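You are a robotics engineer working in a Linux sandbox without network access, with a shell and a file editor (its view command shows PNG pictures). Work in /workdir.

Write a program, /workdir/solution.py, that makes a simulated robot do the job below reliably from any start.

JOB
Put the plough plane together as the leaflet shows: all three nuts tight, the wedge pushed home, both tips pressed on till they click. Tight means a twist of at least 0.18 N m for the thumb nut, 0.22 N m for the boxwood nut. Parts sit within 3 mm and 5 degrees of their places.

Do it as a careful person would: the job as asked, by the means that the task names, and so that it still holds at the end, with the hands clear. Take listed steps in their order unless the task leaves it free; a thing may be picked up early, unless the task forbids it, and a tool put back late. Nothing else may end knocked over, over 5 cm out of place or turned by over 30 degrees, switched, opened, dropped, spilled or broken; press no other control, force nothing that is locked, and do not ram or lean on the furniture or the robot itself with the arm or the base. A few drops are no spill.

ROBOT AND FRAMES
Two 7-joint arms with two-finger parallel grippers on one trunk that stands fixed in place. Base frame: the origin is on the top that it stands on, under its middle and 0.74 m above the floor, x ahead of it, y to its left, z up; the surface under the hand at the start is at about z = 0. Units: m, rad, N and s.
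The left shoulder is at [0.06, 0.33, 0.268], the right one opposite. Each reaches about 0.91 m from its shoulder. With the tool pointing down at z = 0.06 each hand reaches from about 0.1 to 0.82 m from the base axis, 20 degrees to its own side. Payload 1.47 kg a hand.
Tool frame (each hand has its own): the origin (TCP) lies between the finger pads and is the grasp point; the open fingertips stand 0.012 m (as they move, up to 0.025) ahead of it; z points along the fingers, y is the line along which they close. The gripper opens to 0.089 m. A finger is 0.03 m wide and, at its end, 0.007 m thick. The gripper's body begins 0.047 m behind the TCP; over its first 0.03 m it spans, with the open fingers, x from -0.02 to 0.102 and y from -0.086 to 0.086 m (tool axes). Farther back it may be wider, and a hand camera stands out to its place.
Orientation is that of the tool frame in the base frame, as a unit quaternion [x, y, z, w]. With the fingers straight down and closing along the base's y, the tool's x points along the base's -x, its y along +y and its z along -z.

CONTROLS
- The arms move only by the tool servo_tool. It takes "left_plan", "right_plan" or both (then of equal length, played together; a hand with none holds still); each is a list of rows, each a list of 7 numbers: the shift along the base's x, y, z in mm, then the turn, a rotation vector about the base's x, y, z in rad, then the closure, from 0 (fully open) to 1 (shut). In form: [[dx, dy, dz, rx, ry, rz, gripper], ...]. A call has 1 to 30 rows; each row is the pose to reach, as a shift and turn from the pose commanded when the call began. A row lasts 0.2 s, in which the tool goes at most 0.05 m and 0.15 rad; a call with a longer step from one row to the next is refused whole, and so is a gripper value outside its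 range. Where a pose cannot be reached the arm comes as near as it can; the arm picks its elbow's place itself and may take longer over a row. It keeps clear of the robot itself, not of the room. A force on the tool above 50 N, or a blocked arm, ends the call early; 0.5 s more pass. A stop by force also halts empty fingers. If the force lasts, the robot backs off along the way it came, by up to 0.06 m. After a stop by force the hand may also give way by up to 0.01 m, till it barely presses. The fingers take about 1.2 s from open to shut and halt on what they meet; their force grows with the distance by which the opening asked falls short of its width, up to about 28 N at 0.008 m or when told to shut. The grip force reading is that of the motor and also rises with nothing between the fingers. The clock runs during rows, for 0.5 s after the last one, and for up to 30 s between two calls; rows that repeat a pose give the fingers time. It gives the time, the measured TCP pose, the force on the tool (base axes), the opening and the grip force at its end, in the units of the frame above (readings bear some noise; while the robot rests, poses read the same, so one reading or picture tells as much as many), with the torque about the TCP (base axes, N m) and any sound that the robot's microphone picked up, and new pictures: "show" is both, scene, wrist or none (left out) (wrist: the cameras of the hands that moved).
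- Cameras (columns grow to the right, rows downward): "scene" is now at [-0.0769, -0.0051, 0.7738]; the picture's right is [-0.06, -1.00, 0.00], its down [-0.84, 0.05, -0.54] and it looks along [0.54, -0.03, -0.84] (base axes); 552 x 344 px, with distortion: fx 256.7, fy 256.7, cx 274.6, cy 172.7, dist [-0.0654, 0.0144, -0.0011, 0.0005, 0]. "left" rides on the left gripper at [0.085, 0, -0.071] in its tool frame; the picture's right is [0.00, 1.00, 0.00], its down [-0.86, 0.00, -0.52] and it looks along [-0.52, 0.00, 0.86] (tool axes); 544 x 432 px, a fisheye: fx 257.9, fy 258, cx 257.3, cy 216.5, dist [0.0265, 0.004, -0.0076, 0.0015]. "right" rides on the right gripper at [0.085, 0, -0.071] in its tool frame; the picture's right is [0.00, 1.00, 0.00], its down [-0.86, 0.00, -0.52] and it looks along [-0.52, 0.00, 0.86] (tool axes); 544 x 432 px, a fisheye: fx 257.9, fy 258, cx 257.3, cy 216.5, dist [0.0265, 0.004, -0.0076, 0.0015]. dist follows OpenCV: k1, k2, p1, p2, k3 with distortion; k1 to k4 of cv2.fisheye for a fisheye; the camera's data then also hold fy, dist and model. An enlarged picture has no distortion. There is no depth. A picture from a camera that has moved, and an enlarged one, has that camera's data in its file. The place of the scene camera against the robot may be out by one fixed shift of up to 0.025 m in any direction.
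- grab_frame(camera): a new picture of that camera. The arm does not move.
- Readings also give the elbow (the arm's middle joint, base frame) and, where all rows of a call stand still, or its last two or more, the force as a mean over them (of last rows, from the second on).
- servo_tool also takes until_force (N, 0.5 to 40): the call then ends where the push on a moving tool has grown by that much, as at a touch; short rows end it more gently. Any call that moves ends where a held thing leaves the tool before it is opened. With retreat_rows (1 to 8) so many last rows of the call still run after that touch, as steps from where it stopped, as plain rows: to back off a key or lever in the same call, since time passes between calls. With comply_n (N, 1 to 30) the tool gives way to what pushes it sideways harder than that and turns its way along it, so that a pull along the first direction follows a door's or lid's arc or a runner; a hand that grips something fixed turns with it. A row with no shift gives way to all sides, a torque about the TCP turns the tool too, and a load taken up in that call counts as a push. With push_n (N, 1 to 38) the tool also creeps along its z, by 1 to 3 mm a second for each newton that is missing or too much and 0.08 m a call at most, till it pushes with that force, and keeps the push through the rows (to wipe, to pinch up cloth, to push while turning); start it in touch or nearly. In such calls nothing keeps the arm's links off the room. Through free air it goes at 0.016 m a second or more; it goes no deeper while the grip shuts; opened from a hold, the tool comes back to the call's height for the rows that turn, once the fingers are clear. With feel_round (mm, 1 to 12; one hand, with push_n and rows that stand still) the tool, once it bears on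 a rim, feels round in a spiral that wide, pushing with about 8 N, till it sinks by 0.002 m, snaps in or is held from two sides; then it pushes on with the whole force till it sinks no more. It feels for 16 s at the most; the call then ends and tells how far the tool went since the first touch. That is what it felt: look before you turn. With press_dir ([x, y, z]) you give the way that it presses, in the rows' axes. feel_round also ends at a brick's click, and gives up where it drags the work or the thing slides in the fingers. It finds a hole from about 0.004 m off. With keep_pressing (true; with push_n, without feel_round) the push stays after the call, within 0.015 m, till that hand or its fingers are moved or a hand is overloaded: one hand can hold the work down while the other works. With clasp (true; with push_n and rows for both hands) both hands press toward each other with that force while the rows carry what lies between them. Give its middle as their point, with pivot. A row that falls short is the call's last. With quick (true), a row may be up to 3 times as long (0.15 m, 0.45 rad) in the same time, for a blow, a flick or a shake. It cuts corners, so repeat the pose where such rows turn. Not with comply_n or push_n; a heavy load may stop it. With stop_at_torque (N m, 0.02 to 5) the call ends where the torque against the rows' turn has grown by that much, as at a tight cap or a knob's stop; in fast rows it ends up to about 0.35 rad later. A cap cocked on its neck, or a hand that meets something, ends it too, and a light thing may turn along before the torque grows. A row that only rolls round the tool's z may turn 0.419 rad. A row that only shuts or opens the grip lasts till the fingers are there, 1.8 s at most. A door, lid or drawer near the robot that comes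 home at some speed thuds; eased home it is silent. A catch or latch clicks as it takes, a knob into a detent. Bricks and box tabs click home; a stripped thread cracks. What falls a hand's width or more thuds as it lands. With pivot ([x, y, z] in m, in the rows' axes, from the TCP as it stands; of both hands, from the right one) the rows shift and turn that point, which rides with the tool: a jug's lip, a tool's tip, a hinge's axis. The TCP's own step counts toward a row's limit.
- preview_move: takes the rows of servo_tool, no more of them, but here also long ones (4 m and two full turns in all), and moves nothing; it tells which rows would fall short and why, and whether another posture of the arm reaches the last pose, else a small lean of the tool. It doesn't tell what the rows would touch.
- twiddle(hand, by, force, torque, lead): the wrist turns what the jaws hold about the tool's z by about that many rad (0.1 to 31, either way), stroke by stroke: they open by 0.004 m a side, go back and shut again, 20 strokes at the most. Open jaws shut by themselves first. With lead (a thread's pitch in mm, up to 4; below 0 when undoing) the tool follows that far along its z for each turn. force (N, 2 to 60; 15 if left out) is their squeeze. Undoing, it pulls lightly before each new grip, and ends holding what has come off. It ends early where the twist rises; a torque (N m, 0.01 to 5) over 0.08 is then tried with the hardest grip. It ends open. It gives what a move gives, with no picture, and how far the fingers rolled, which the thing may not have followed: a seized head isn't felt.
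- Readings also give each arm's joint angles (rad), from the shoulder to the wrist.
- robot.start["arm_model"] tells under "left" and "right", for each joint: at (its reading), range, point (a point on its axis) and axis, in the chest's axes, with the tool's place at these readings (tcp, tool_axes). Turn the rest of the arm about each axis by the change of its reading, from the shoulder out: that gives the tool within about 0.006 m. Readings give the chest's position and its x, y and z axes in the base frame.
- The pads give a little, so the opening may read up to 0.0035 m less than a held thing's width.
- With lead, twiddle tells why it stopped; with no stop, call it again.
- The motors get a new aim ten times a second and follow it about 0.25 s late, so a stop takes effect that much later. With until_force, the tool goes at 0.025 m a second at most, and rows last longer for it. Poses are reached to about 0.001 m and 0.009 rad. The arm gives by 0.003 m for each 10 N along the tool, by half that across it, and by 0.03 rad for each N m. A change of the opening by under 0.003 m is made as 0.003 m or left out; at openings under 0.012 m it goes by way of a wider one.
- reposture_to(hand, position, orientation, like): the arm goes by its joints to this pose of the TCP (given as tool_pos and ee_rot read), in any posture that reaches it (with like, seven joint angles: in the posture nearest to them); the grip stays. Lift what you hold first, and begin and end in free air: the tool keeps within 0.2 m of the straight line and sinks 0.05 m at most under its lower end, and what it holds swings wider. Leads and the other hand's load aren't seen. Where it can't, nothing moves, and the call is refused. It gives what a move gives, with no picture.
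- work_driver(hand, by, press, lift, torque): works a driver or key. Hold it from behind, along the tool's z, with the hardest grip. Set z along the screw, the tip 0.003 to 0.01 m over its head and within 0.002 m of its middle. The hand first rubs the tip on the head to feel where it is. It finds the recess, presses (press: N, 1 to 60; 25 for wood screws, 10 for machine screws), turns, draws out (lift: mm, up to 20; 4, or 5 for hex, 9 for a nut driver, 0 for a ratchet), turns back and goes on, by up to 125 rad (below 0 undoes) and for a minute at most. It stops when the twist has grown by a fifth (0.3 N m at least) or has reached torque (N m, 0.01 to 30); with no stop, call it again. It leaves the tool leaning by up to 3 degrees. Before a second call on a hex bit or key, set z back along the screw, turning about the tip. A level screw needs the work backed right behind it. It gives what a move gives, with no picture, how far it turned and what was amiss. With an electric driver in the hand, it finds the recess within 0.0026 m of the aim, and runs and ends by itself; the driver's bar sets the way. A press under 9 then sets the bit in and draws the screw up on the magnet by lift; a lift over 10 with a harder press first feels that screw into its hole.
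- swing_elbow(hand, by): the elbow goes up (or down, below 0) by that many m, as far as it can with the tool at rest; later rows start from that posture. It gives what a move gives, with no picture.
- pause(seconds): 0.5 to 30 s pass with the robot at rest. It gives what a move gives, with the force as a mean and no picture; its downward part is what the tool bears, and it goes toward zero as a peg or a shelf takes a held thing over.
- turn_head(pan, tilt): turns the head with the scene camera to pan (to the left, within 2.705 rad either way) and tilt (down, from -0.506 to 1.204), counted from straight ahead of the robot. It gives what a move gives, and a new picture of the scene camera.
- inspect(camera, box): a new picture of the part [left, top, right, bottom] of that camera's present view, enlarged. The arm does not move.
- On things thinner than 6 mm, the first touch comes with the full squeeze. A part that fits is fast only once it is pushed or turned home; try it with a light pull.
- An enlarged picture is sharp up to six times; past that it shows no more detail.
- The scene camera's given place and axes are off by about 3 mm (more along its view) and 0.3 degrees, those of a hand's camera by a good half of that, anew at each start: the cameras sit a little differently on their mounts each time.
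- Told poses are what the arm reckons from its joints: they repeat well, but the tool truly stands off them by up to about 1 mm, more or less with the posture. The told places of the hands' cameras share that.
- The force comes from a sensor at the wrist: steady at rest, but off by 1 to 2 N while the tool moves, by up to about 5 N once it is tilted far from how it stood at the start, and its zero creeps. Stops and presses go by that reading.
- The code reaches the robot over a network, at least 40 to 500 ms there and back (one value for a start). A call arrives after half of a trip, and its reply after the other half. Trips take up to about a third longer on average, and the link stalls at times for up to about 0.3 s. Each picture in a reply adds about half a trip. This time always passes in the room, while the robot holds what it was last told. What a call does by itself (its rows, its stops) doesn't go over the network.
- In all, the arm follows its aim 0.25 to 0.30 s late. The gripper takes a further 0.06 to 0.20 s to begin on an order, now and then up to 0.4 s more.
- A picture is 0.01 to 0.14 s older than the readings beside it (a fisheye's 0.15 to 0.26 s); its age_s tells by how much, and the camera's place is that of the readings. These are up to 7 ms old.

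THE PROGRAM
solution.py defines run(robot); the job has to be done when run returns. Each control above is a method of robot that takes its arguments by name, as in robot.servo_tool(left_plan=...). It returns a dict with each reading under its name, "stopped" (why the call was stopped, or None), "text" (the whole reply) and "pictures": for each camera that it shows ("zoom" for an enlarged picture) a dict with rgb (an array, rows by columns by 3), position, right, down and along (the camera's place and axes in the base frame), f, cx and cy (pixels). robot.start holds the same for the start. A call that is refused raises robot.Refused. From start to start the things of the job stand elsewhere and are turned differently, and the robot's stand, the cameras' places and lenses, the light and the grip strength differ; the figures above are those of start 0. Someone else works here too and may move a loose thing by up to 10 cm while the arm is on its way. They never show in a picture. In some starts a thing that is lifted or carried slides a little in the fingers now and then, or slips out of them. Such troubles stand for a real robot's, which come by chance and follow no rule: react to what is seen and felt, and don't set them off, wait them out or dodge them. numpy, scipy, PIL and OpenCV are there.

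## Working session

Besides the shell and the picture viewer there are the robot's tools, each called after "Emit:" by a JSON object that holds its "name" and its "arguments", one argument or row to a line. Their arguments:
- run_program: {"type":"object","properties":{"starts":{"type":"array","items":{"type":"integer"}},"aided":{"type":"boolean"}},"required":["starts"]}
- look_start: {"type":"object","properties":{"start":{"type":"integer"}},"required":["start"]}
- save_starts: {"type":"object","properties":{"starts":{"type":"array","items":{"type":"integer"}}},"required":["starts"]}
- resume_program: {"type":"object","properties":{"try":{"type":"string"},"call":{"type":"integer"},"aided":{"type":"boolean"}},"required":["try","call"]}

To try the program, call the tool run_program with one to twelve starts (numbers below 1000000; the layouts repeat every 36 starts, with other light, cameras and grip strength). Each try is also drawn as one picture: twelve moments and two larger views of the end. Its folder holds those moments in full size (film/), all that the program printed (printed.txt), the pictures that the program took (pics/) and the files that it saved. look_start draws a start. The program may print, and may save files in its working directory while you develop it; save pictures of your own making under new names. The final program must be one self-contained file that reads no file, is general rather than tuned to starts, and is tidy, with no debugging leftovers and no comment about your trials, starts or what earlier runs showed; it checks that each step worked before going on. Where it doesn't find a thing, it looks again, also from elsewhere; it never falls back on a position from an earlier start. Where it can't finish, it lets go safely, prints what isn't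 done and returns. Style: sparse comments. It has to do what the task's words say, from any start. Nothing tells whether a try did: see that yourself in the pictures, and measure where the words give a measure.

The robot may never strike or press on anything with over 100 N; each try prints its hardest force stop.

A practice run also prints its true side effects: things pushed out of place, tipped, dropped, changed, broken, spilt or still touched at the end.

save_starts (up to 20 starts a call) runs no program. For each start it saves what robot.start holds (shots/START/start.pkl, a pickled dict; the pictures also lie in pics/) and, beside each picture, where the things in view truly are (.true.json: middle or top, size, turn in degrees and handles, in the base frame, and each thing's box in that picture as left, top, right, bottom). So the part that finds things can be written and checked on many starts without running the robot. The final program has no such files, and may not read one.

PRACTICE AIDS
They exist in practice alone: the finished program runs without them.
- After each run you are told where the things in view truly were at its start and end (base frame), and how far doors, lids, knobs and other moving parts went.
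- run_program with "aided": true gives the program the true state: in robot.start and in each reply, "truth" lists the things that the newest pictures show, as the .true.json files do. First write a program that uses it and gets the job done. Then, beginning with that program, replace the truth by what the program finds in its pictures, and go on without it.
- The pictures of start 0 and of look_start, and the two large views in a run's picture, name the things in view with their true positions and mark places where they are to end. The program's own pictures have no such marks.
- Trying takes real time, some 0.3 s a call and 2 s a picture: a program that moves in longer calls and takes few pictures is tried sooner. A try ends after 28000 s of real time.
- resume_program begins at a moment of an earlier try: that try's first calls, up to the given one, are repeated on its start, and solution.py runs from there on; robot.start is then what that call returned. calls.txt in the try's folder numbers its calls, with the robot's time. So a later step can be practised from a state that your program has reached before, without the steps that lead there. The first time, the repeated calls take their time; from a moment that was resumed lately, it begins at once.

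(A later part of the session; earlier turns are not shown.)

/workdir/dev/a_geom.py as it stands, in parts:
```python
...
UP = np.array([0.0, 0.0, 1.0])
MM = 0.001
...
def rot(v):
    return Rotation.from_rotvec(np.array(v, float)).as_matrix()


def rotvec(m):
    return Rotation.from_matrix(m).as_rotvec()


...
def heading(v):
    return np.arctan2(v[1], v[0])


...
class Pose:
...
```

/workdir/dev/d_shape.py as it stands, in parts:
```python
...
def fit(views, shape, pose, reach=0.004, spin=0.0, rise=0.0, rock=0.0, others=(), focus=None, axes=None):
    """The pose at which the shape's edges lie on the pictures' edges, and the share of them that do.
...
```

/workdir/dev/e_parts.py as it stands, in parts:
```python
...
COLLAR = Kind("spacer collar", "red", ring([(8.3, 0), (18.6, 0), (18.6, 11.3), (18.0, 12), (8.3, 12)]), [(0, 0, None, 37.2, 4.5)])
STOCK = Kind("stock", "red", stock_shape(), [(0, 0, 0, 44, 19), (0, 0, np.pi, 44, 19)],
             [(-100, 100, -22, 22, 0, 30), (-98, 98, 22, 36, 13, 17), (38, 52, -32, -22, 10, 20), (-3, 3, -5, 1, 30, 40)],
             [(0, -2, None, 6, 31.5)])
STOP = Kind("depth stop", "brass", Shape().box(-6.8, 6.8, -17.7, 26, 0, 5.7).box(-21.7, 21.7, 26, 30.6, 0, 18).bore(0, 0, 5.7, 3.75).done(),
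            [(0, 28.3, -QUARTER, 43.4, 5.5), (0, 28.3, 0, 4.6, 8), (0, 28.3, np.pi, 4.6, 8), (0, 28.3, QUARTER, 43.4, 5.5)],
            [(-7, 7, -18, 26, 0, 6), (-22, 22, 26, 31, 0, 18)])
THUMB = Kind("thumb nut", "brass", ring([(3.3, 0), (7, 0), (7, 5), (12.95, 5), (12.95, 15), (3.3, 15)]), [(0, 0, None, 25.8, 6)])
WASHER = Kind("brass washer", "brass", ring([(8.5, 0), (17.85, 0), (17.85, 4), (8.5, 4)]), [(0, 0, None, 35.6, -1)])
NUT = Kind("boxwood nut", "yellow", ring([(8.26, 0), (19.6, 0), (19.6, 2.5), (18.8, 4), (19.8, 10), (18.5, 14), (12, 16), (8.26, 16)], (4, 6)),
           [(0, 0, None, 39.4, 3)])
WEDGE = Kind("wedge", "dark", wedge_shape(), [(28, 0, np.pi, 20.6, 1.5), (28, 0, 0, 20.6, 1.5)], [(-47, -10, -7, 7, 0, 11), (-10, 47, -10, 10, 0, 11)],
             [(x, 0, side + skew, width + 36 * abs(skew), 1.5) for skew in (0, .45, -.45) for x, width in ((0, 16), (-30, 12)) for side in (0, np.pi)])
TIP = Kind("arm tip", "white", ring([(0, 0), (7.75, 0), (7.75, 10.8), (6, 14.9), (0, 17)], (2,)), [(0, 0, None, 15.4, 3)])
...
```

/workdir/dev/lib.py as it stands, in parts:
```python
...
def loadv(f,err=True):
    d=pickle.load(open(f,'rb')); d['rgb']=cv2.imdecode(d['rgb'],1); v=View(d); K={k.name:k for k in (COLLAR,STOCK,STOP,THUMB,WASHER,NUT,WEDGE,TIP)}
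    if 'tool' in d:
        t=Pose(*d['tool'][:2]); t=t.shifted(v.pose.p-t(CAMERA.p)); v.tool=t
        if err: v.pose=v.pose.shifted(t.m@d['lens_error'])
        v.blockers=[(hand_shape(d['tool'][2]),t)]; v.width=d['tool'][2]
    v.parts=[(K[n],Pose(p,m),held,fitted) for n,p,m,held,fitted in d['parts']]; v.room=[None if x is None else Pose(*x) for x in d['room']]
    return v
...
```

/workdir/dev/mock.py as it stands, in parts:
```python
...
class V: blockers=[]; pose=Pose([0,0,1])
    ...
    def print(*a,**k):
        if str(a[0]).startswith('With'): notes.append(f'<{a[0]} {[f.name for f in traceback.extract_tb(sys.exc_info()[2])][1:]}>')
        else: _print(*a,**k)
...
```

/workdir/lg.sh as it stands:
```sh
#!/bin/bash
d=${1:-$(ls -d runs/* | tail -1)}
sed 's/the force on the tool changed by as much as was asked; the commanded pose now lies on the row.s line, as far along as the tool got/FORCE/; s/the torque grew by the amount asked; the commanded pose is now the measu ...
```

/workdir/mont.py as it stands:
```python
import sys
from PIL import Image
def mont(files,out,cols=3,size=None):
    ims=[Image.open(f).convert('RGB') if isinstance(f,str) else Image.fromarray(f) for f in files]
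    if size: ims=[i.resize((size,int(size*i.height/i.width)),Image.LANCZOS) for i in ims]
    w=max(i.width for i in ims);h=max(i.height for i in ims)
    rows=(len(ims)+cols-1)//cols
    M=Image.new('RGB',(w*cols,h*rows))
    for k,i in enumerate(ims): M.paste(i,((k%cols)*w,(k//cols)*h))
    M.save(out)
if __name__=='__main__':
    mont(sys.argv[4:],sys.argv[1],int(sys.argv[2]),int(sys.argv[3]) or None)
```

```bash
cd /workdir && ./lg.sh runs/027_start73 | tail -62 | cut -c1-170 | grep -v "^via"| head -48; echo; ./lg.sh runs/027_start79 | grep -B9 "no free spot" | head -30 | cut -c1-170
```

```text
  #491 t967.2 r2026 servo right=1 p[0.4529,-0.0956,0.0279] F[-1.2,0.8,2.2] T[0.03,-0.11,-0.02] w0.0209 g21.3
FAILED the right arm has no clear way ['enter_wedge:1763', 'bring:1592', 'go:1242']
FAILED the right arm has no clear way ['enter_wedge:1763', 'bring:1592', 'go:1242']
FAILED the right arm has no clear way ['enter_wedge:1763', 'bring:1592', 'go:1242']
  #492 t973.0 r2036 servo right=4 p[0.4594,-0.1052,0.0521] F[-0.7,-0.3,-0.3] T[0.04,-0.08,-0.01] w0.0209 g22.0
  #493 t975.3 r2038 servo right=7 until_force=4 p[0.4593,-0.1047,0.0278] F[-0.9,-0.5,0.6] T[0.02,-0.11,-0.02] w0.0209 g22.3 stopped in row 7 (right hand): FORCE
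  #494 t977.0 r2040 servo right=1 p[0.4593,-0.1047,0.0278] F[-0.9,-0.3,-0.1] T[0.03,-0.12,-0.01] w0.0287 g0.1
  #495 t978.0 r2041 servo right=2 p[0.4571,-0.1046,0.0712] F[-0.8,-0.3,-0.3] T[0.04,-0.11,-0.01] w0.0287 g0.0
== pick wedge [ 0.44 -0.12 -0.00] [((0.84), 'right', 0), ((0.84), 'right', 0)]
  #496 t979.4 r2042 servo right=1 p[0.4674,-0.0991,0.071] F[-0.7,-0.3,-0.3] T[0.04,-0.1,-0.01] w0.0287 g0.1
look wedge [0.65 0.31 0.00] -0.24 0.88 tilt 0.0 [wedge truth-seen [ 0.23 -0.87  0.50] tilt 0]
  #498 t982.3 r2046 servo right=6 until_force=6 p[0.4699,-0.0985,0.027] F[-1.1,-0.3,0.1] T[0.04,-0.15,-0.01] w0.0287 g0.0
  #499 t983.6 r2047 servo right=1 p[0.4699,-0.0984,0.027] F[-0.8,-0.5,0.2] T[0.05,-0.1,-0.01] w0.0209 g22.0
  #500 t987.2 r2051 servo right=14 p[0.6007,-0.0754,0.0858] F[-1.0,-0.2,-0.2] T[0.02,-0.13,-0.01] w0.0209 g21.7
held [-0.93  0.03  0.87] 0.13 0.84 free [ 0.11 -0.10 -0.05] [0.66 0.36 0.03] 0.86
target [-1.63  1.82  0.00] 0.01 0.57
  #502 t989.0 r2054 servo right=3 p[0.5872,-0.0593,0.0854] F[-0.7,-0.3,-0.5] T[0.04,-0.09,-0.01] w0.0209 g21.6
  #503 t990.7 r2056 servo right=5 until_force=3 p[0.5774,-0.0483,0.0859] F[-0.7,-0.6,-0.4] T[0.07,-0.1,-0.01] w0.0209 g22.4
feel 0 in by 10.0
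  #504 t992.8 r2059 servo right=7 until_force=6 p[0.5561,-0.0232,0.0858] F[-0.9,0.0,-0.2] T[-0.01,-0.12,-0.01] w0.0209 g21.9
  #505 t993.8 r2060 servo right=1 p[0.556,-0.0231,0.0858] F[-1.0,-0.2,-0.1] T[0.03,-0.14,-0.01] w0.0267 g0.1
  #506 t994.7 r2061 servo right=1 p[0.555,-0.0229,0.107] F[-0.8,-0.2,0.0] T[0.02,-0.09,0.0] w0.0267 g0.1
  #507 t996.3 r2062 servo right=1 p[0.5787,-0.0488,0.1032] F[-0.9,-0.3,0.1] T[0.03,-0.13,-0.01] w0.0267 g0.0
  #508 t998.6 r2064 servo right=1 p[0.5783,-0.0498,0.1028] F[-0.7,-0.5,0.1] T[0.07,-0.09,-0.01] w0.0 g17.7
  #509 t999.9 r2065 servo right=3 p[0.5789,-0.0499,0.079] F[-0.9,-0.1,0.1] T[0.01,-0.15,-0.01] w0.0 g18.5
  #510 t1002.4 r2070 servo right=11 until_force=7 p[0.5635,-0.0316,0.0798] F[-0.4,-1.0,-0.1] T[0.06,-0.12,-0.01] w0.0 g16.0 stopped in row 9 (right hand): FORCE
pushed to -0.88
  #511 t1003.6 r2072 servo right=3 p[0.5763,-0.0489,0.0779] F[-0.9,-0.1,-0.1] T[0.01,-0.12,-0.01] w0.0 g17.8
target [ 0.07  1.14 -0.00] -0.02 0.77
gap wedge [52.43  0.98 -0.05] 0.19 [wedge truth-seen [-52.37   1.22   1.18] tilt 0] [stock truth-seen [ 1.90 -1.38  1.15] tilt 0]
FAILED the wedge is not on its seat ['drive_wedge:1775', 'gap:1627']
  #513 t1008.0 r2079 servo right=13 p[0.5332,0.003,0.1997] F[-1.1,-0.4,-0.1] T[0.05,-0.15,-0.01] w0.0 g17.9
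noticed arm tip [502.99 156.98   0.00] 0.71; missing ['wedge', 'arm tip']
  #515 t1013.5 r2086 servo right=16 p[0.334,-0.5166,0.4386] F[-0.8,-0.2,0.1] T[0.02,-0.11,-0.01] w0.0 g17.8
noticed arm tip [502.99 156.98   0.00] 0.71; missing ['wedge', 'arm tip']
  #524 t1021.4 r2100 servo right=16 p[0.5389,-0.0275,0.2004] F[-0.9,-0.7,0.0] T[0.09,-0.1,-0.07] w0.0 g18.1
noticed arm tip [502.99 156.98   0.00] 0.71; missing ['wedge', 'arm tip']
  #526 t1026.1 r2108 servo right=11 p[0.1712,-0.0004,0.1999] F[-0.8,-0.8,0.1] T[0.12,-0.11,-0.02] w0.0 g18.2
noticed arm tip [502.99 156.98   0.00] 0.71; missing ['wedge', 'arm tip']
  #528 t1031.7 r2115 servo right=16 p[0.3343,-0.5169,0.439] F[-0.9,-0.1,0.1] T[0.01,-0.11,-0.01] w0.0 g17.9
noticed arm tip [502.99 156.98   0.00] 0.71; missing ['wedge', 'arm tip']
  #543 t1044.5 r2140 servo right=19 p[0.5003,0.1648,0.2011] F[-1.0,0.0,0.3] T[-0.01,-0.14,-0.02] w0.0 g17.8
noticed arm tip [502.99 156.98   0.00] 0.71; missing ['wedge', 'arm tip']
  #545 t1048.9 r2146 servo right=9 p[0.4998,-0.1166,0.1998] F[-0.9,-0.2,-0.3] T[0.02,-0.13,-0.01] w0.0 g18.0
noticed arm tip [502.99 156.98   0.00] 0.71; arm tip [ 727.00 -180.10    0.00] 0.74; missing ['wedge']
  #547 t1053.1 r2151 servo right=12 p[0.2195,0.1642,0.2005] F[-1.0,-0.4,-0.2] T[0.05,-0.15,-0.01] w0.0 g18.3
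noticed arm tip [502.99 156.98   0.00] 0.71; arm tip [ 727.00 -180.10    0.00] 0.74; missing ['wedge']
  #549 t1056.8 r2157 servo right=9 p[0.2196,-0.1174,0.1994] F[-0.9,0.0,0.2] T[-0.01,-0.11,-0.01] w0.0 g17.7

  #391 t726.7 r1721 servo left=5 until_force=3 p[0.3733,0.0461,0.0823] F[-1.0,0.3,-0.3] T[0.11,-0.2,0.03] w0.0208 g27.4 stopped in row 5 (left hand): FORCE
feel 8 in by 6.45
  #392 t727.5 r1724 servo left=1 p[0.371,0.0492,0.0826] F[-1.0,-0.8,0.2] T[0.13,-0.16,-0.02] w0.0208 g28.1
FAILED the wedge does not go in ['enter_wedge:1763', 'feel_in:1651']
  #393 t728.5 r1725 servo left=2 p[0.3623,0.0586,0.0824] F[-1.0,-0.4,0.3] T[0.05,-0.15,-0.02] w0.0208 g28.2
  #394 t731.4 r1732 servo left=8 p[0.4223,0.0655,0.0477] F[-1.4,-0.8,0.3] T[0.12,-0.22,-0.01] w0.0208 g27.5
  #395 t733.5 r1736 servo left=7 until_force=4 p[0.4225,0.0657,0.0277] F[-1.6,-0.4,1.9] T[0.15,-0.21,0.0] w0.0208 g27.9 stopped in row 7 (left hand): FORCE
  #396 t734.9 r1739 servo left=4 p[0.4214,0.0511,0.0473] F[-1.0,-0.8,0.3] T[0.13,-0.15,0.0] w0.0208 g27.6
  #397 t736.9 r1742 servo left=7 until_force=4 p[0.4219,0.0507,0.0276] F[-1.3,-0.2,1.2] T[0.11,-0.24,0.01] w0.0208 g28.0 stopped in row 7 (left hand): FORCE
FAILED there is no free spot for the wedge ['recover:1823', 'shelve:1526', 'put_down:1447']
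--
  #455 t805.0 r1903 servo left=5 until_force=3 p[0.3732,0.0461,0.0826] F[-1.6,0.3,0.2] T[0.08,-0.19,0.0] w0.0208 g27.7 stopped in row 5 (left hand): FORCE
feel 8 in by 5.42
  #456 t805.8 r1905 servo left=1 p[0.3707,0.049,0.0826] F[-1.2,-0.6,0.2] T[0.09,-0.18,-0.03] w0.0208 g27.9
FAILED the wedge does not go in ['enter_wedge:1763', 'feel_in:1651']
  #457 t806.8 r1906 servo left=2 p[0.3636,0.0576,0.0827] F[-0.8,-1.0,0.0] T[0.15,-0.14,-0.03] w0.0208 g28.2
  #458 t809.6 r1911 servo left=8 p[0.424,0.0646,0.0475] F[-1.3,-1.1,0.2] T[0.16,-0.2,-0.03] w0.0208 g27.9
  #459 t811.6 r1913 servo left=7 until_force=4 p[0.4227,0.0655,0.0275] F[-1.6,-0.4,1.7] T[0.21,-0.22,-0.01] w0.0208 g27.7 stopped in row 7 (left hand): FORCE
  #460 t813.7 r1917 servo left=7 p[0.4221,0.0507,0.0473] F[-0.9,-0.8,0.6] T[0.12,-0.16,-0.01] w0.0208 g27.5
  #461 t815.8 r1919 servo left=7 until_force=4 p[0.422,0.051,0.0278] F[-1.0,0.0,1.4] T[0.11,-0.16,0.0] w0.0208 g28.1 stopped in row 7 (left hand): FORCE
FAILED there is no free spot for the wedge ['recover:1823', 'shelve:1526', 'put_down:1447']
--
  #519 t883.9 r2026 servo left=5 until_force=3 p[0.3735,0.0462,0.0824] F[-0.7,0.2,0.0] T[0.09,-0.12,0.0] w0.0208 g28.0 stopped in row 5 (left hand): FORCE
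feel 8 in by 6.01
  #520 t884.7 r2027 servo left=1 p[0.3713,0.0488,0.0826] F[-1.1,-0.9,0.3] T[0.11,-0.16,-0.04] w0.0208 g27.6
FAILED the wedge does not go in ['enter_wedge:1763', 'feel_in:1651']
  #521 t885.7 r2029 servo left=2 p[0.3627,0.0583,0.0823] F[-0.9,-0.6,0.3] T[0.09,-0.14,-0.03] w0.0208 g27.9
  #522 t888.4 r2033 servo left=8 p[0.4236,0.0658,0.0477] F[-1.2,-0.1,0.3] T[0.04,-0.17,0.0] w0.0208 g28.2
  #523 t890.5 r2035 servo left=7 until_force=4 p[0.4233,0.065,0.0278] F[-1.4,-0.4,1.5] T[0.12,-0.18,-0.01] w0.0208 g27.9 stopped in row 7 (left hand): FORCE
  #524 t891.9 r2037 servo left=4 p[0.4207,0.0517,0.0473] F[-1.1,-1.0,0.0] T[0.15,-0.18,-0.01] w0.0208 g28.3
```

```bash
cd /workdir && ./lg.sh runs/027_start73 | tail -75 | cut -c1-170 | head -20 | grep -v "^  #4[0-8]"; python3 mont.py /tmp/m.png 3 480 runs/027_start73/o512_gap.jpg runs/027_start91/o031_gap.jpg runs/027_start91/o109_gap.jpg runs/027_start91/o167_gap.jpg runs/027_start91/$(ls runs/027_start91 | grep bring | sed -n 5p) runs/027_start91/$(ls runs/027_start91 | grep bring | sed -n 2p)
```

```text
FAILED the right arm has no clear way ['enter_wedge:1763', 'bring:1592', 'go:1242']
FAILED the right arm has no clear way ['enter_wedge:1763', 'bring:1592', 'go:1242']
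FAILED the right arm has no clear way ['enter_wedge:1763', 'bring:1592', 'go:1242']
== pick wedge [ 0.44 -0.12 -0.00] [((0.87), 'right', 0), ((0.87), 'right', 0)]
look wedge [1.35 0.57 0.00] 0.06 0.84 tilt 0.0 [wedge truth-seen [ 1.08 -1.62  0.50] tilt 0]
  #490 t965.1 r2024 servo right=6 until_force=6 p[0.4528,-0.0951,0.0279] F[-0.8,-0.2,0.1] T[0.03,-0.11,-0.01] w0.0287 g0.1
  #491 t967.2 r2026 servo right=1 p[0.4529,-0.0956,0.0279] F[-1.2,0.8,2.2] T[0.03,-0.11,-0.02] w0.0209 g21.3
FAILED the right arm has no clear way ['enter_wedge:1763', 'bring:1592', 'go:1242']
FAILED the right arm has no clear way ['enter_wedge:1763', 'bring:1592', 'go:1242']
FAILED the right arm has no clear way ['enter_wedge:1763', 'bring:1592', 'go:1242']
  #492 t973.0 r2036 servo right=4 p[0.4594,-0.1052,0.0521] F[-0.7,-0.3,-0.3] T[0.04,-0.08,-0.01] w0.0209 g22.0
  #493 t975.3 r2038 servo right=7 until_force=4 p[0.4593,-0.1047,0.0278] F[-0.9,-0.5,0.6] T[0.02,-0.11,-0.02] w0.0209 g22.3 stopped in row 7 (right hand): FORCE
  #494 t977.0 r2040 servo right=1 p[0.4593,-0.1047,0.0278] F[-0.9,-0.3,-0.1] T[0.03,-0.12,-0.01] w0.0287 g0.1
```

View /tmp/m.png

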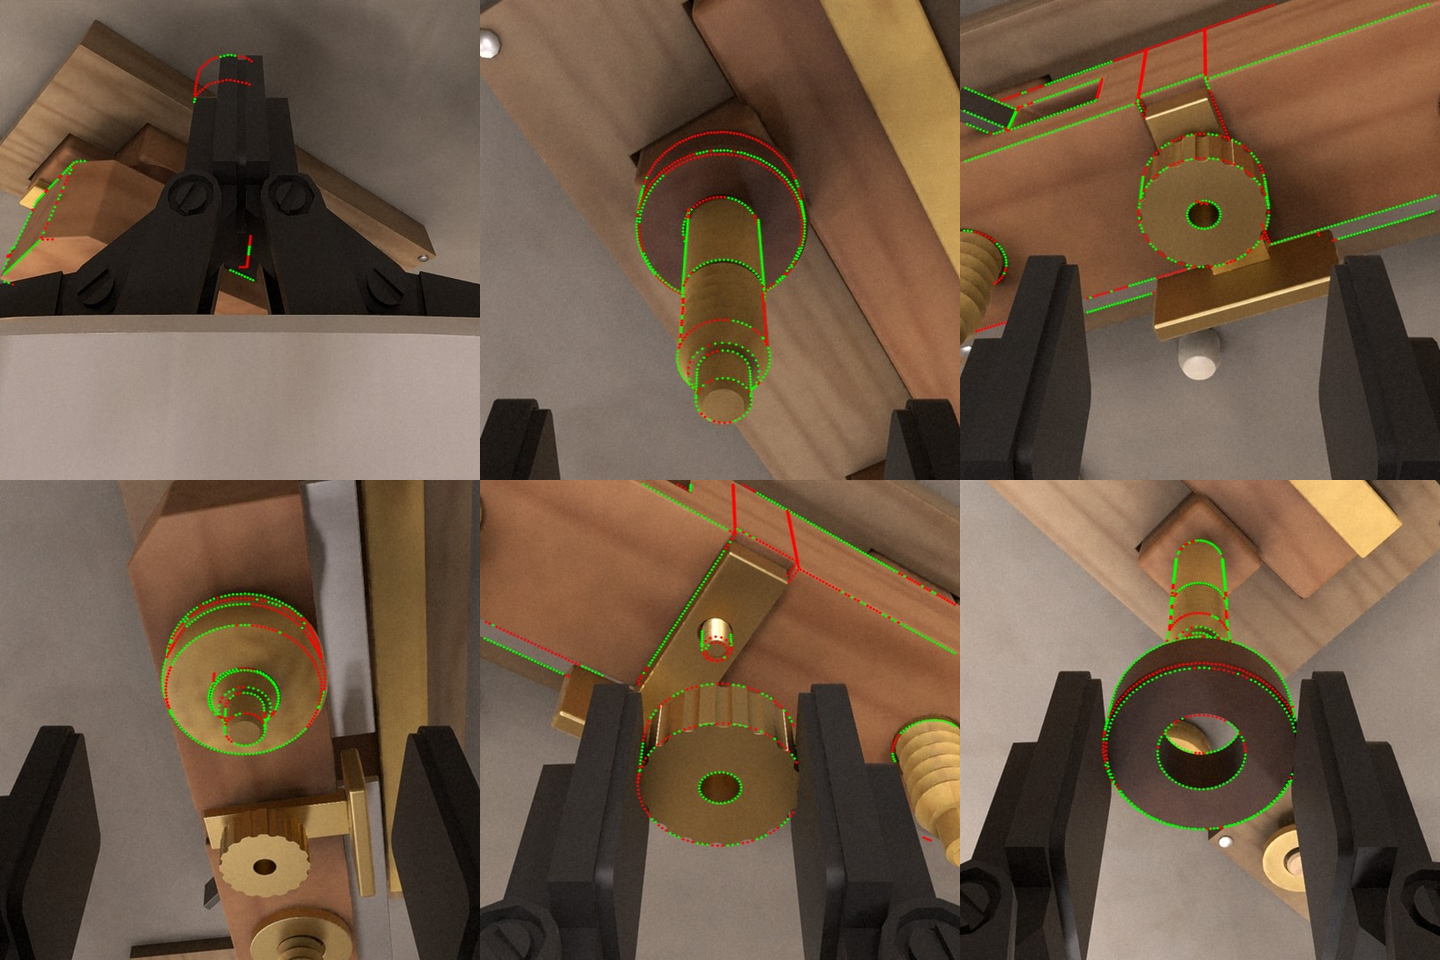

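View /workdir/runs/027_start73/film.png

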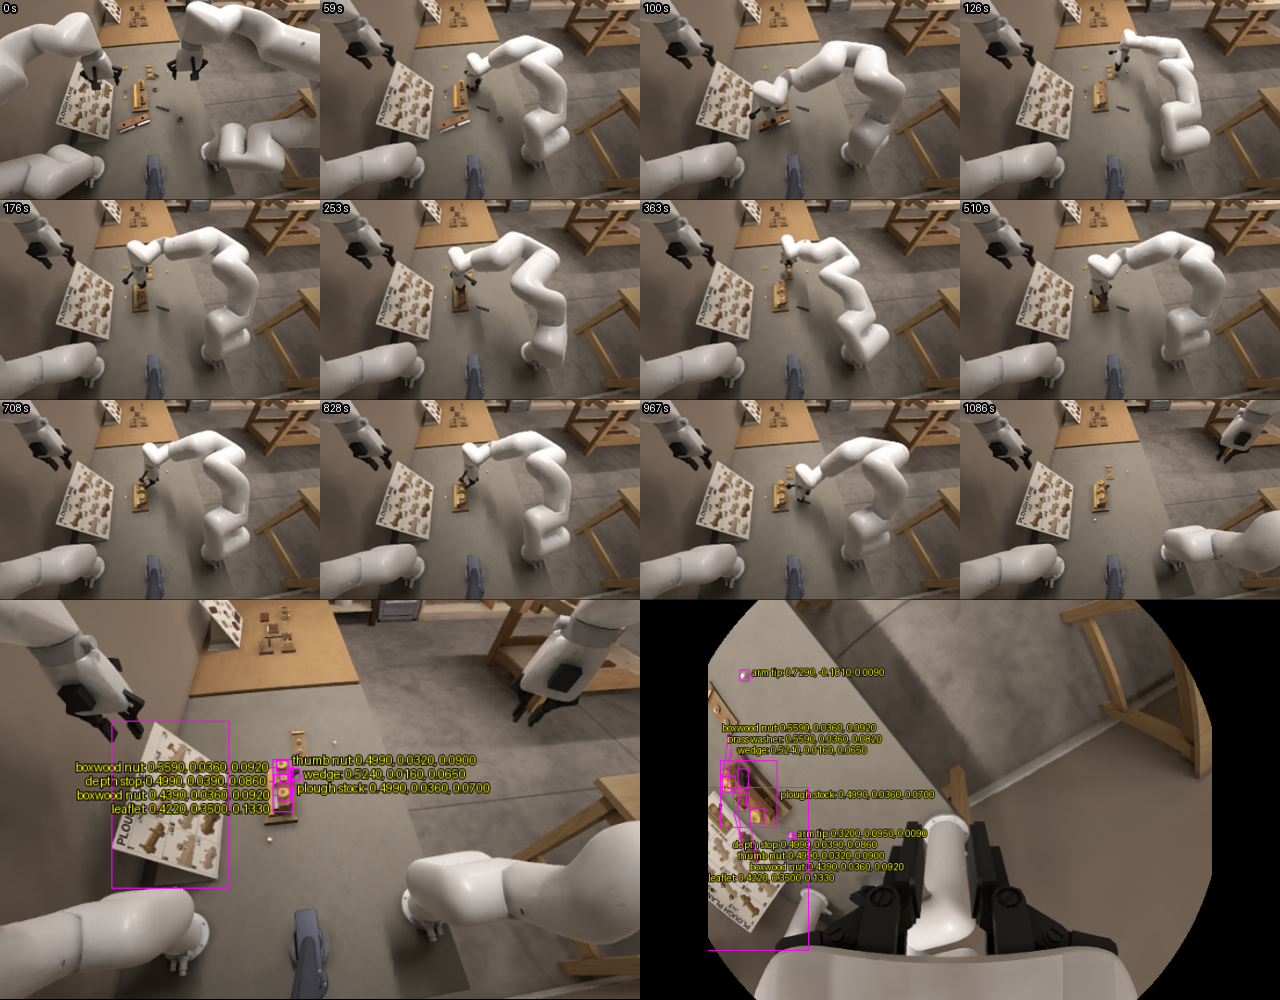

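```bash
cd /workdir && cat dev/lib.py && cat > /tmp/h1.py <<'E'
PIECES=('a_geom','b_arm','d_shape','e_parts','c_rig','f_find','g_plan','h_job')
exec(open('/workdir/dev/lib.py').read())
import glob
K={k.name:k for k in (COLLAR,STOCK,STOP,THUMB,WASHER,NUT,WEDGE,TIP)}
for run in sys.argv[1:]:
    last=None; print(run)
    for f in sorted(glob.glob(run+'/o*_bring.jpg')):
        n=f[-13:-10]; d=pickle.load(open(f'{run}/v{n}.pkl','rb')); v=loadv(f'{run}/v{n}.pkl'); v=v[0] if isinstance(v,tuple) else v
        name,p,m,_,_=[x for x in d['parts'] if x[3]][0]; k=K[name]; P=Pose(p,m)
        if k is WEDGE and last is WEDGE: continue
        last=k; spin=0 if k.round else .05
        a,s0=fit([v],k.shape,P,.004,spin); b,s1=fit([v],k.shape,a,.002,spin/5,rise=.003); c,s2=fit([v],k.shape,b,.002,spin/5,rise=.003,rock=.04)
        T=Pose(*d['tool'][:2]); F=rot(UP*heading(T.m[:,0]))
        print(f'  {n} {d["camera"][0]} {name[:9]:9s} tilt{T.tilt:.2f} fix',F.T@(a.p-p)/MM,f'{s0:.2f} z',F.T@(b.p-p)/MM,f'{s1:.2f} free',F.T@(c.p-p)/MM,np.degrees(F.T@rotvec(c.m@m.T)),f'{s2:.2f}')
E
python3 /tmp/h1.py runs/027_*
```

```text
import sys,pickle,time,glob,json; sys.path.insert(0,'/workdir')
for f in PIECES if 'PIECES' in globals() else ('a_geom','b_arm','d_shape','e_parts'): exec(compile(''.join(l if '#DBG' not in l or f=='f_find' else '\n' for l in open(f'/workdir/dev/{f}.py')),f'/workdir/dev/{f}.py','exec'))
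from mont import mont
np.set_printoptions(precision=2,suppress=True,linewidth=200)
def draw(v,items,scale=1):
    im=v.rgb.copy() if scale==1 else cv2.resize(v.rgb,None,fx=scale,fy=scale,interpolation=cv2.INTER_CUBIC)
    for sh,po,*rest in items:
        o=Outline(v,sh,po,0.001,*rest)
        if len(o.uv)==0: continue
        for p,s in zip(o.uv,o.support()): cv2.circle(im,tuple(np.int32(((p+.5)*scale-.5)*16)),14,(0,255,0) if s else (255,0,0),-1,cv2.LINE_AA,4)
    return im
def start(s): return pickle.load(open(f'/workdir/shots/{s}/start.pkl','rb'))
def tool(st,h): return Pose(st[h+'_tool_pos'],Rotation.from_quat(st[h+'_ee_rot']).as_matrix())
def loadv(f,err=True):
    d=pickle.load(open(f,'rb')); d['rgb']=cv2.imdecode(d['rgb'],1); v=View(d); K={k.name:k for k in (COLLAR,STOCK,STOP,THUMB,WASHER,NUT,WEDGE,TIP)}
    if 'tool' in d:
        t=Pose(*d['tool'][:2]); t=t.shifted(v.pose.p-t(CAMERA.p)); v.tool=t
        if err: v.pose=v.pose.shifted(t.m@d['lens_error'])
        v.blockers=[(hand_shape(d['tool'][2]),t)]; v.width=d['tool'][2]
    v.parts=[(K[n],Pose(p,m),held,fitted) for n,p,m,held,fitted in d['parts']]; v.room=[None if x is None else Pose(*x) for x in d['room']]
    return v
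def note(*a): pass
runs/027_start73
  032 r spacer co tilt0.00 fix [-0.96  0.21  0.  ] 0.70 z [-0.65  0.21  0.36] 0.71 free [-0.7   0.25  0.32] [ 0.37  0.1  -0.  ] 0.71
  044 r spacer co tilt0.01 fix [-0.44 -0.31 -0.  ] 0.68 z [-0.46 -0.31 -0.02] 0.68 free [-0.28 -0.33  0.14] [-0.17 -0.44 -0.  ] 0.70
  057 r stock     tilt0.01 fix [ 0.17 -0.01 -0.  ] 0.80 z [ 0.08  0.04 -0.78] 0.79 free [ 0.05 -0.05 -0.84] [-0.31  0.17  0.02] 0.79
  079 r depth sto tilt0.00 fix [-0.34  0.11 -0.  ] 0.75 z [-1.3   0.13 -0.92] 0.80 free [-2.39  0.17 -1.42] [-0.19  0.96 -0.48] 0.88
  092 r thumb nut tilt0.00 fix [ 0.76  0.35 -0.  ] 0.56 z [-0.15  0.37 -1.05] 0.60 free [-0.2   0.52 -1.11] [ 0.55 -0.03 -0.  ] 0.61
  128 r brass was tilt0.00 fix [-0.01  0.66  0.  ] 0.91 z [-0.01  0.66  0.  ] 0.91 free [-0.14  0.67 -0.14] [0.37 0.23 0.  ] 0.91
  196 r brass was tilt0.30 fix [-0.31 -0.43 -0.  ] 0.85 z [-0.71 -0.48 -0.84] 0.88 free [-0.78 -0.47 -0.98] [0.37 0.26 0.  ] 0.87
  210 r boxwood n tilt0.00 fix [ 1.65  0.24 -0.  ] 0.54 z [ 1.45  0.24 -0.22] 0.56 free [1.95 0.22 0.13] [-0.15 -1.49  0.  ] 0.58
  255 r boxwood n tilt0.01 fix [-0.87 -0.12  0.  ] 0.54 z [-0.55 -0.1   0.3 ] 0.56 free [-0.03 -0.11  0.66] [-0.21 -0.95  0.  ] 0.63
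  288 r wedge     tilt0.01 fix [-0.12 -0.38 -0.  ] 0.85 z [-0.23 -0.38 -0.3 ] 0.87 free [ 0.31 -0.35  1.22] [ 0.13 -1.97  0.26] 0.86
runs/027_start79
  025 l spacer co tilt0.00 fix [-0.6   0.43  0.  ] 0.66 z [0.42 0.43 1.16] 0.76 free [0.51 0.44 1.23] [ 0.12 -0.15  0.  ] 0.77
  037 l spacer co tilt0.01 fix [-1.38  0.21  0.  ] 0.59 z [-0.13  0.24  1.42] 0.75 free [-0.11  0.3   1.44] [ 0.49 -0.06 -0.  ] 0.75
  050 l stock     tilt0.14 fix [-0.42  0.4   0.  ] 0.86 z [-0.29  0.43  0.5 ] 0.89 free [-0.42  0.25  0.51] [-0.39  0.43  0.03] 0.86
  063 l depth sto tilt0.01 fix [ 0.96 -1.81  0.  ] 0.85 z [ 1.22 -1.76  0.34] 0.88 free [ 0.96 -1.81  0.15] [-0.14  1.29  0.67] 0.88
  085 l thumb nut tilt0.00 fix [-0.36 -0.92  0.  ] 0.45 z [ 0.93 -0.94  1.38] 0.57 free [ 1.09 -0.86  1.49] [ 0.27 -0.26 -0.  ] 0.59
  121 l brass was tilt0.00 fix [-0.44  0.12  0.  ] 0.81 z [0.51 0.1  1.11] 0.96 free [0.2  0.11 0.79] [ 0.4   0.43 -0.  ] 0.96
  133 l brass was tilt0.01 fix [-0.85  0.39  0.  ] 0.88 z [-0.32  0.36  0.6 ] 0.92 free [-0.27  0.37  0.66] [ 0.4  -0.08  0.  ] 0.93
  146 l boxwood n tilt0.00 fix [-1.42 -0.43  0.  ] 0.52 z [-0.86 -0.4   0.54] 0.52 free [-0.83 -0.41  0.56] [-0.08 -0.03  0.  ] 0.52
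  180 l boxwood n tilt0.00 fix [-1.19 -0.55  0.  ] 0.51 z [ 1.03 -0.66  1.76] 0.61 free [ 1.24 -0.69  1.92] [-0.14 -0.39 -0.  ] 0.60
  213 l wedge     tilt0.00 fix [0.69 0.16 0.  ] 0.87 z [0.98 0.14 0.94] 0.81 free [1.77 0.07 3.2 ] [ 0.18 -2.83 -0.29] 0.84
runs/027_start85
  025 l spacer co tilt0.00 fix [-1.1  -0.46  0.  ] 0.65 z [-0.1  -0.47  1.15] 0.75 free [-0.13 -0.52  1.12] [-0.44  0.12  0.  ] 0.74
  041 r spacer co tilt0.00 fix [-0.33  1.05 -0.  ] 0.65 z [-0.8   1.03 -0.5 ] 0.68 free [-0.77  1.02 -0.47] [-0.1  -0.07 -0.  ] 0.70
  063 l stock     tilt0.00 fix [ 0.46 -0.25 -0.  ] 0.80 z [ 0.4  -0.21 -0.66] 0.80 free [ 0.33 -0.06 -0.7 ] [0.36 0.23 0.11] 0.81
  076 l depth sto tilt0.01 fix [-0.32 -0.42  0.  ] 0.80 z [-0.25 -0.42  0.1 ] 0.79 free [-0.64 -0.41 -0.56] [0.03 1.29 0.49] 0.84
  090 l thumb nut tilt0.00 fix [-1.16  0.46  0.  ] 0.43 z [0.14 0.32 1.46] 0.59 free [0.24 0.17 1.53] [-0.63 -0.15  0.  ] 0.60
  126 l brass was tilt0.01 fix [ 0.57  0.11 -0.  ] 0.92 z [ 0.28  0.12 -0.33] 0.92 free [-0.04  0.11 -0.67] [-0.46  0.46  0.  ] 0.93
  138 l brass was tilt0.00 fix [-1.63 -0.52  0.  ] 0.95 z [-1.04 -0.53  0.7 ] 0.96 free [-1.25 -0.53  0.47] [-0.09  0.3   0.  ] 0.96
  151 l boxwood n tilt0.00 fix [ 0.43 -0.53 -0.  ] 0.59 z [ 0.16 -0.52 -0.24] 0.57 free [-0.03 -0.44 -0.41] [ 0.31  0.12 -0.  ] 0.57
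  184 l boxwood n tilt0.00 fix [ 3.01 -0.19 -0.  ] 0.39 z [ 2.07 -0.18 -1.76] 0.35 free [ 2.64 -0.22 -3.2 ] [-0.47 -0.57 -0.  ] 0.60
  231 l wedge     tilt0.00 fix [-0.47 -0.67  0.  ] 0.86 z [-0.29 -0.69  0.62] 0.94 free [ 0.39 -0.9   2.69] [-0.72 -2.76  0.59] 0.86
runs/027_start91
  025 l spacer co tilt0.00 fix [-0.17 -0.24  0.  ] 0.71 z [ 0.6  -0.27  0.9 ] 0.77 free [ 0.42 -0.26  0.75] [0.05 0.36 0.  ] 0.77
  037 l spacer co tilt0.15 fix [ 0.7  -0.54 -0.  ] 0.48 z [-0.99 -0.39 -2.16] 0.71 free [-1.45 -0.36 -2.65] [ 0.21  1.68 -0.  ] 0.76
  053 l stock     tilt0.15 fix [ 0.59  0.42 -0.  ] 0.86 z [ 0.47  0.39 -0.5 ] 0.84 free [ 0.42  0.42 -0.45] [ 0.05  0.31 -0.18] 0.83
  066 l depth sto tilt0.00 fix [ 1.71 -1.45 -0.  ] 0.79 z [ 0.18 -1.04 -1.91] 0.86 free [ 0.14 -0.99 -1.99] [ 0.25 -0.27  0.15] 0.86
  080 l thumb nut tilt0.00 fix [ 0.3  -0.84 -0.  ] 0.51 z [-0.21 -0.9  -0.56] 0.54 free [-0.03 -1.07 -0.39] [-0.83 -0.13 -0.  ] 0.54
  116 l brass was tilt0.00 fix [ 0.68 -0.43  0.  ] 0.88 z [ 1.33 -0.44  0.77] 0.87 free [ 0.91 -0.43  0.31] [0.07 0.6  0.  ] 0.89
  128 l brass was tilt0.01 fix [-0.36 -0.51  0.  ] 0.93 z [-0.18 -0.51  0.21] 0.93 free [-0.3  -0.51  0.09] [ 0.16  0.17 -0.  ] 0.94
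  141 l boxwood n tilt0.00 fix [-0.54 -0.35  0.  ] 0.57 z [-0.23 -0.37  0.27] 0.57 free [-0.48 -0.34  0.09] [ 0.08  0.35 -0.  ] 0.59
  175 l boxwood n tilt0.00 fix [0.65 0.13 0.  ] 0.51 z [1.59 0.12 0.77] 0.60 free [1.75 0.09 0.89] [-0.24 -0.33 -0.  ] 0.58
  211 r wedge     tilt0.00 fix [0.81 0.33 0.  ] 0.89 z [1.1  0.35 0.9 ] 0.88 free [1.28 0.14 1.51] [-1.15 -0.87 -0.34] 0.89
```

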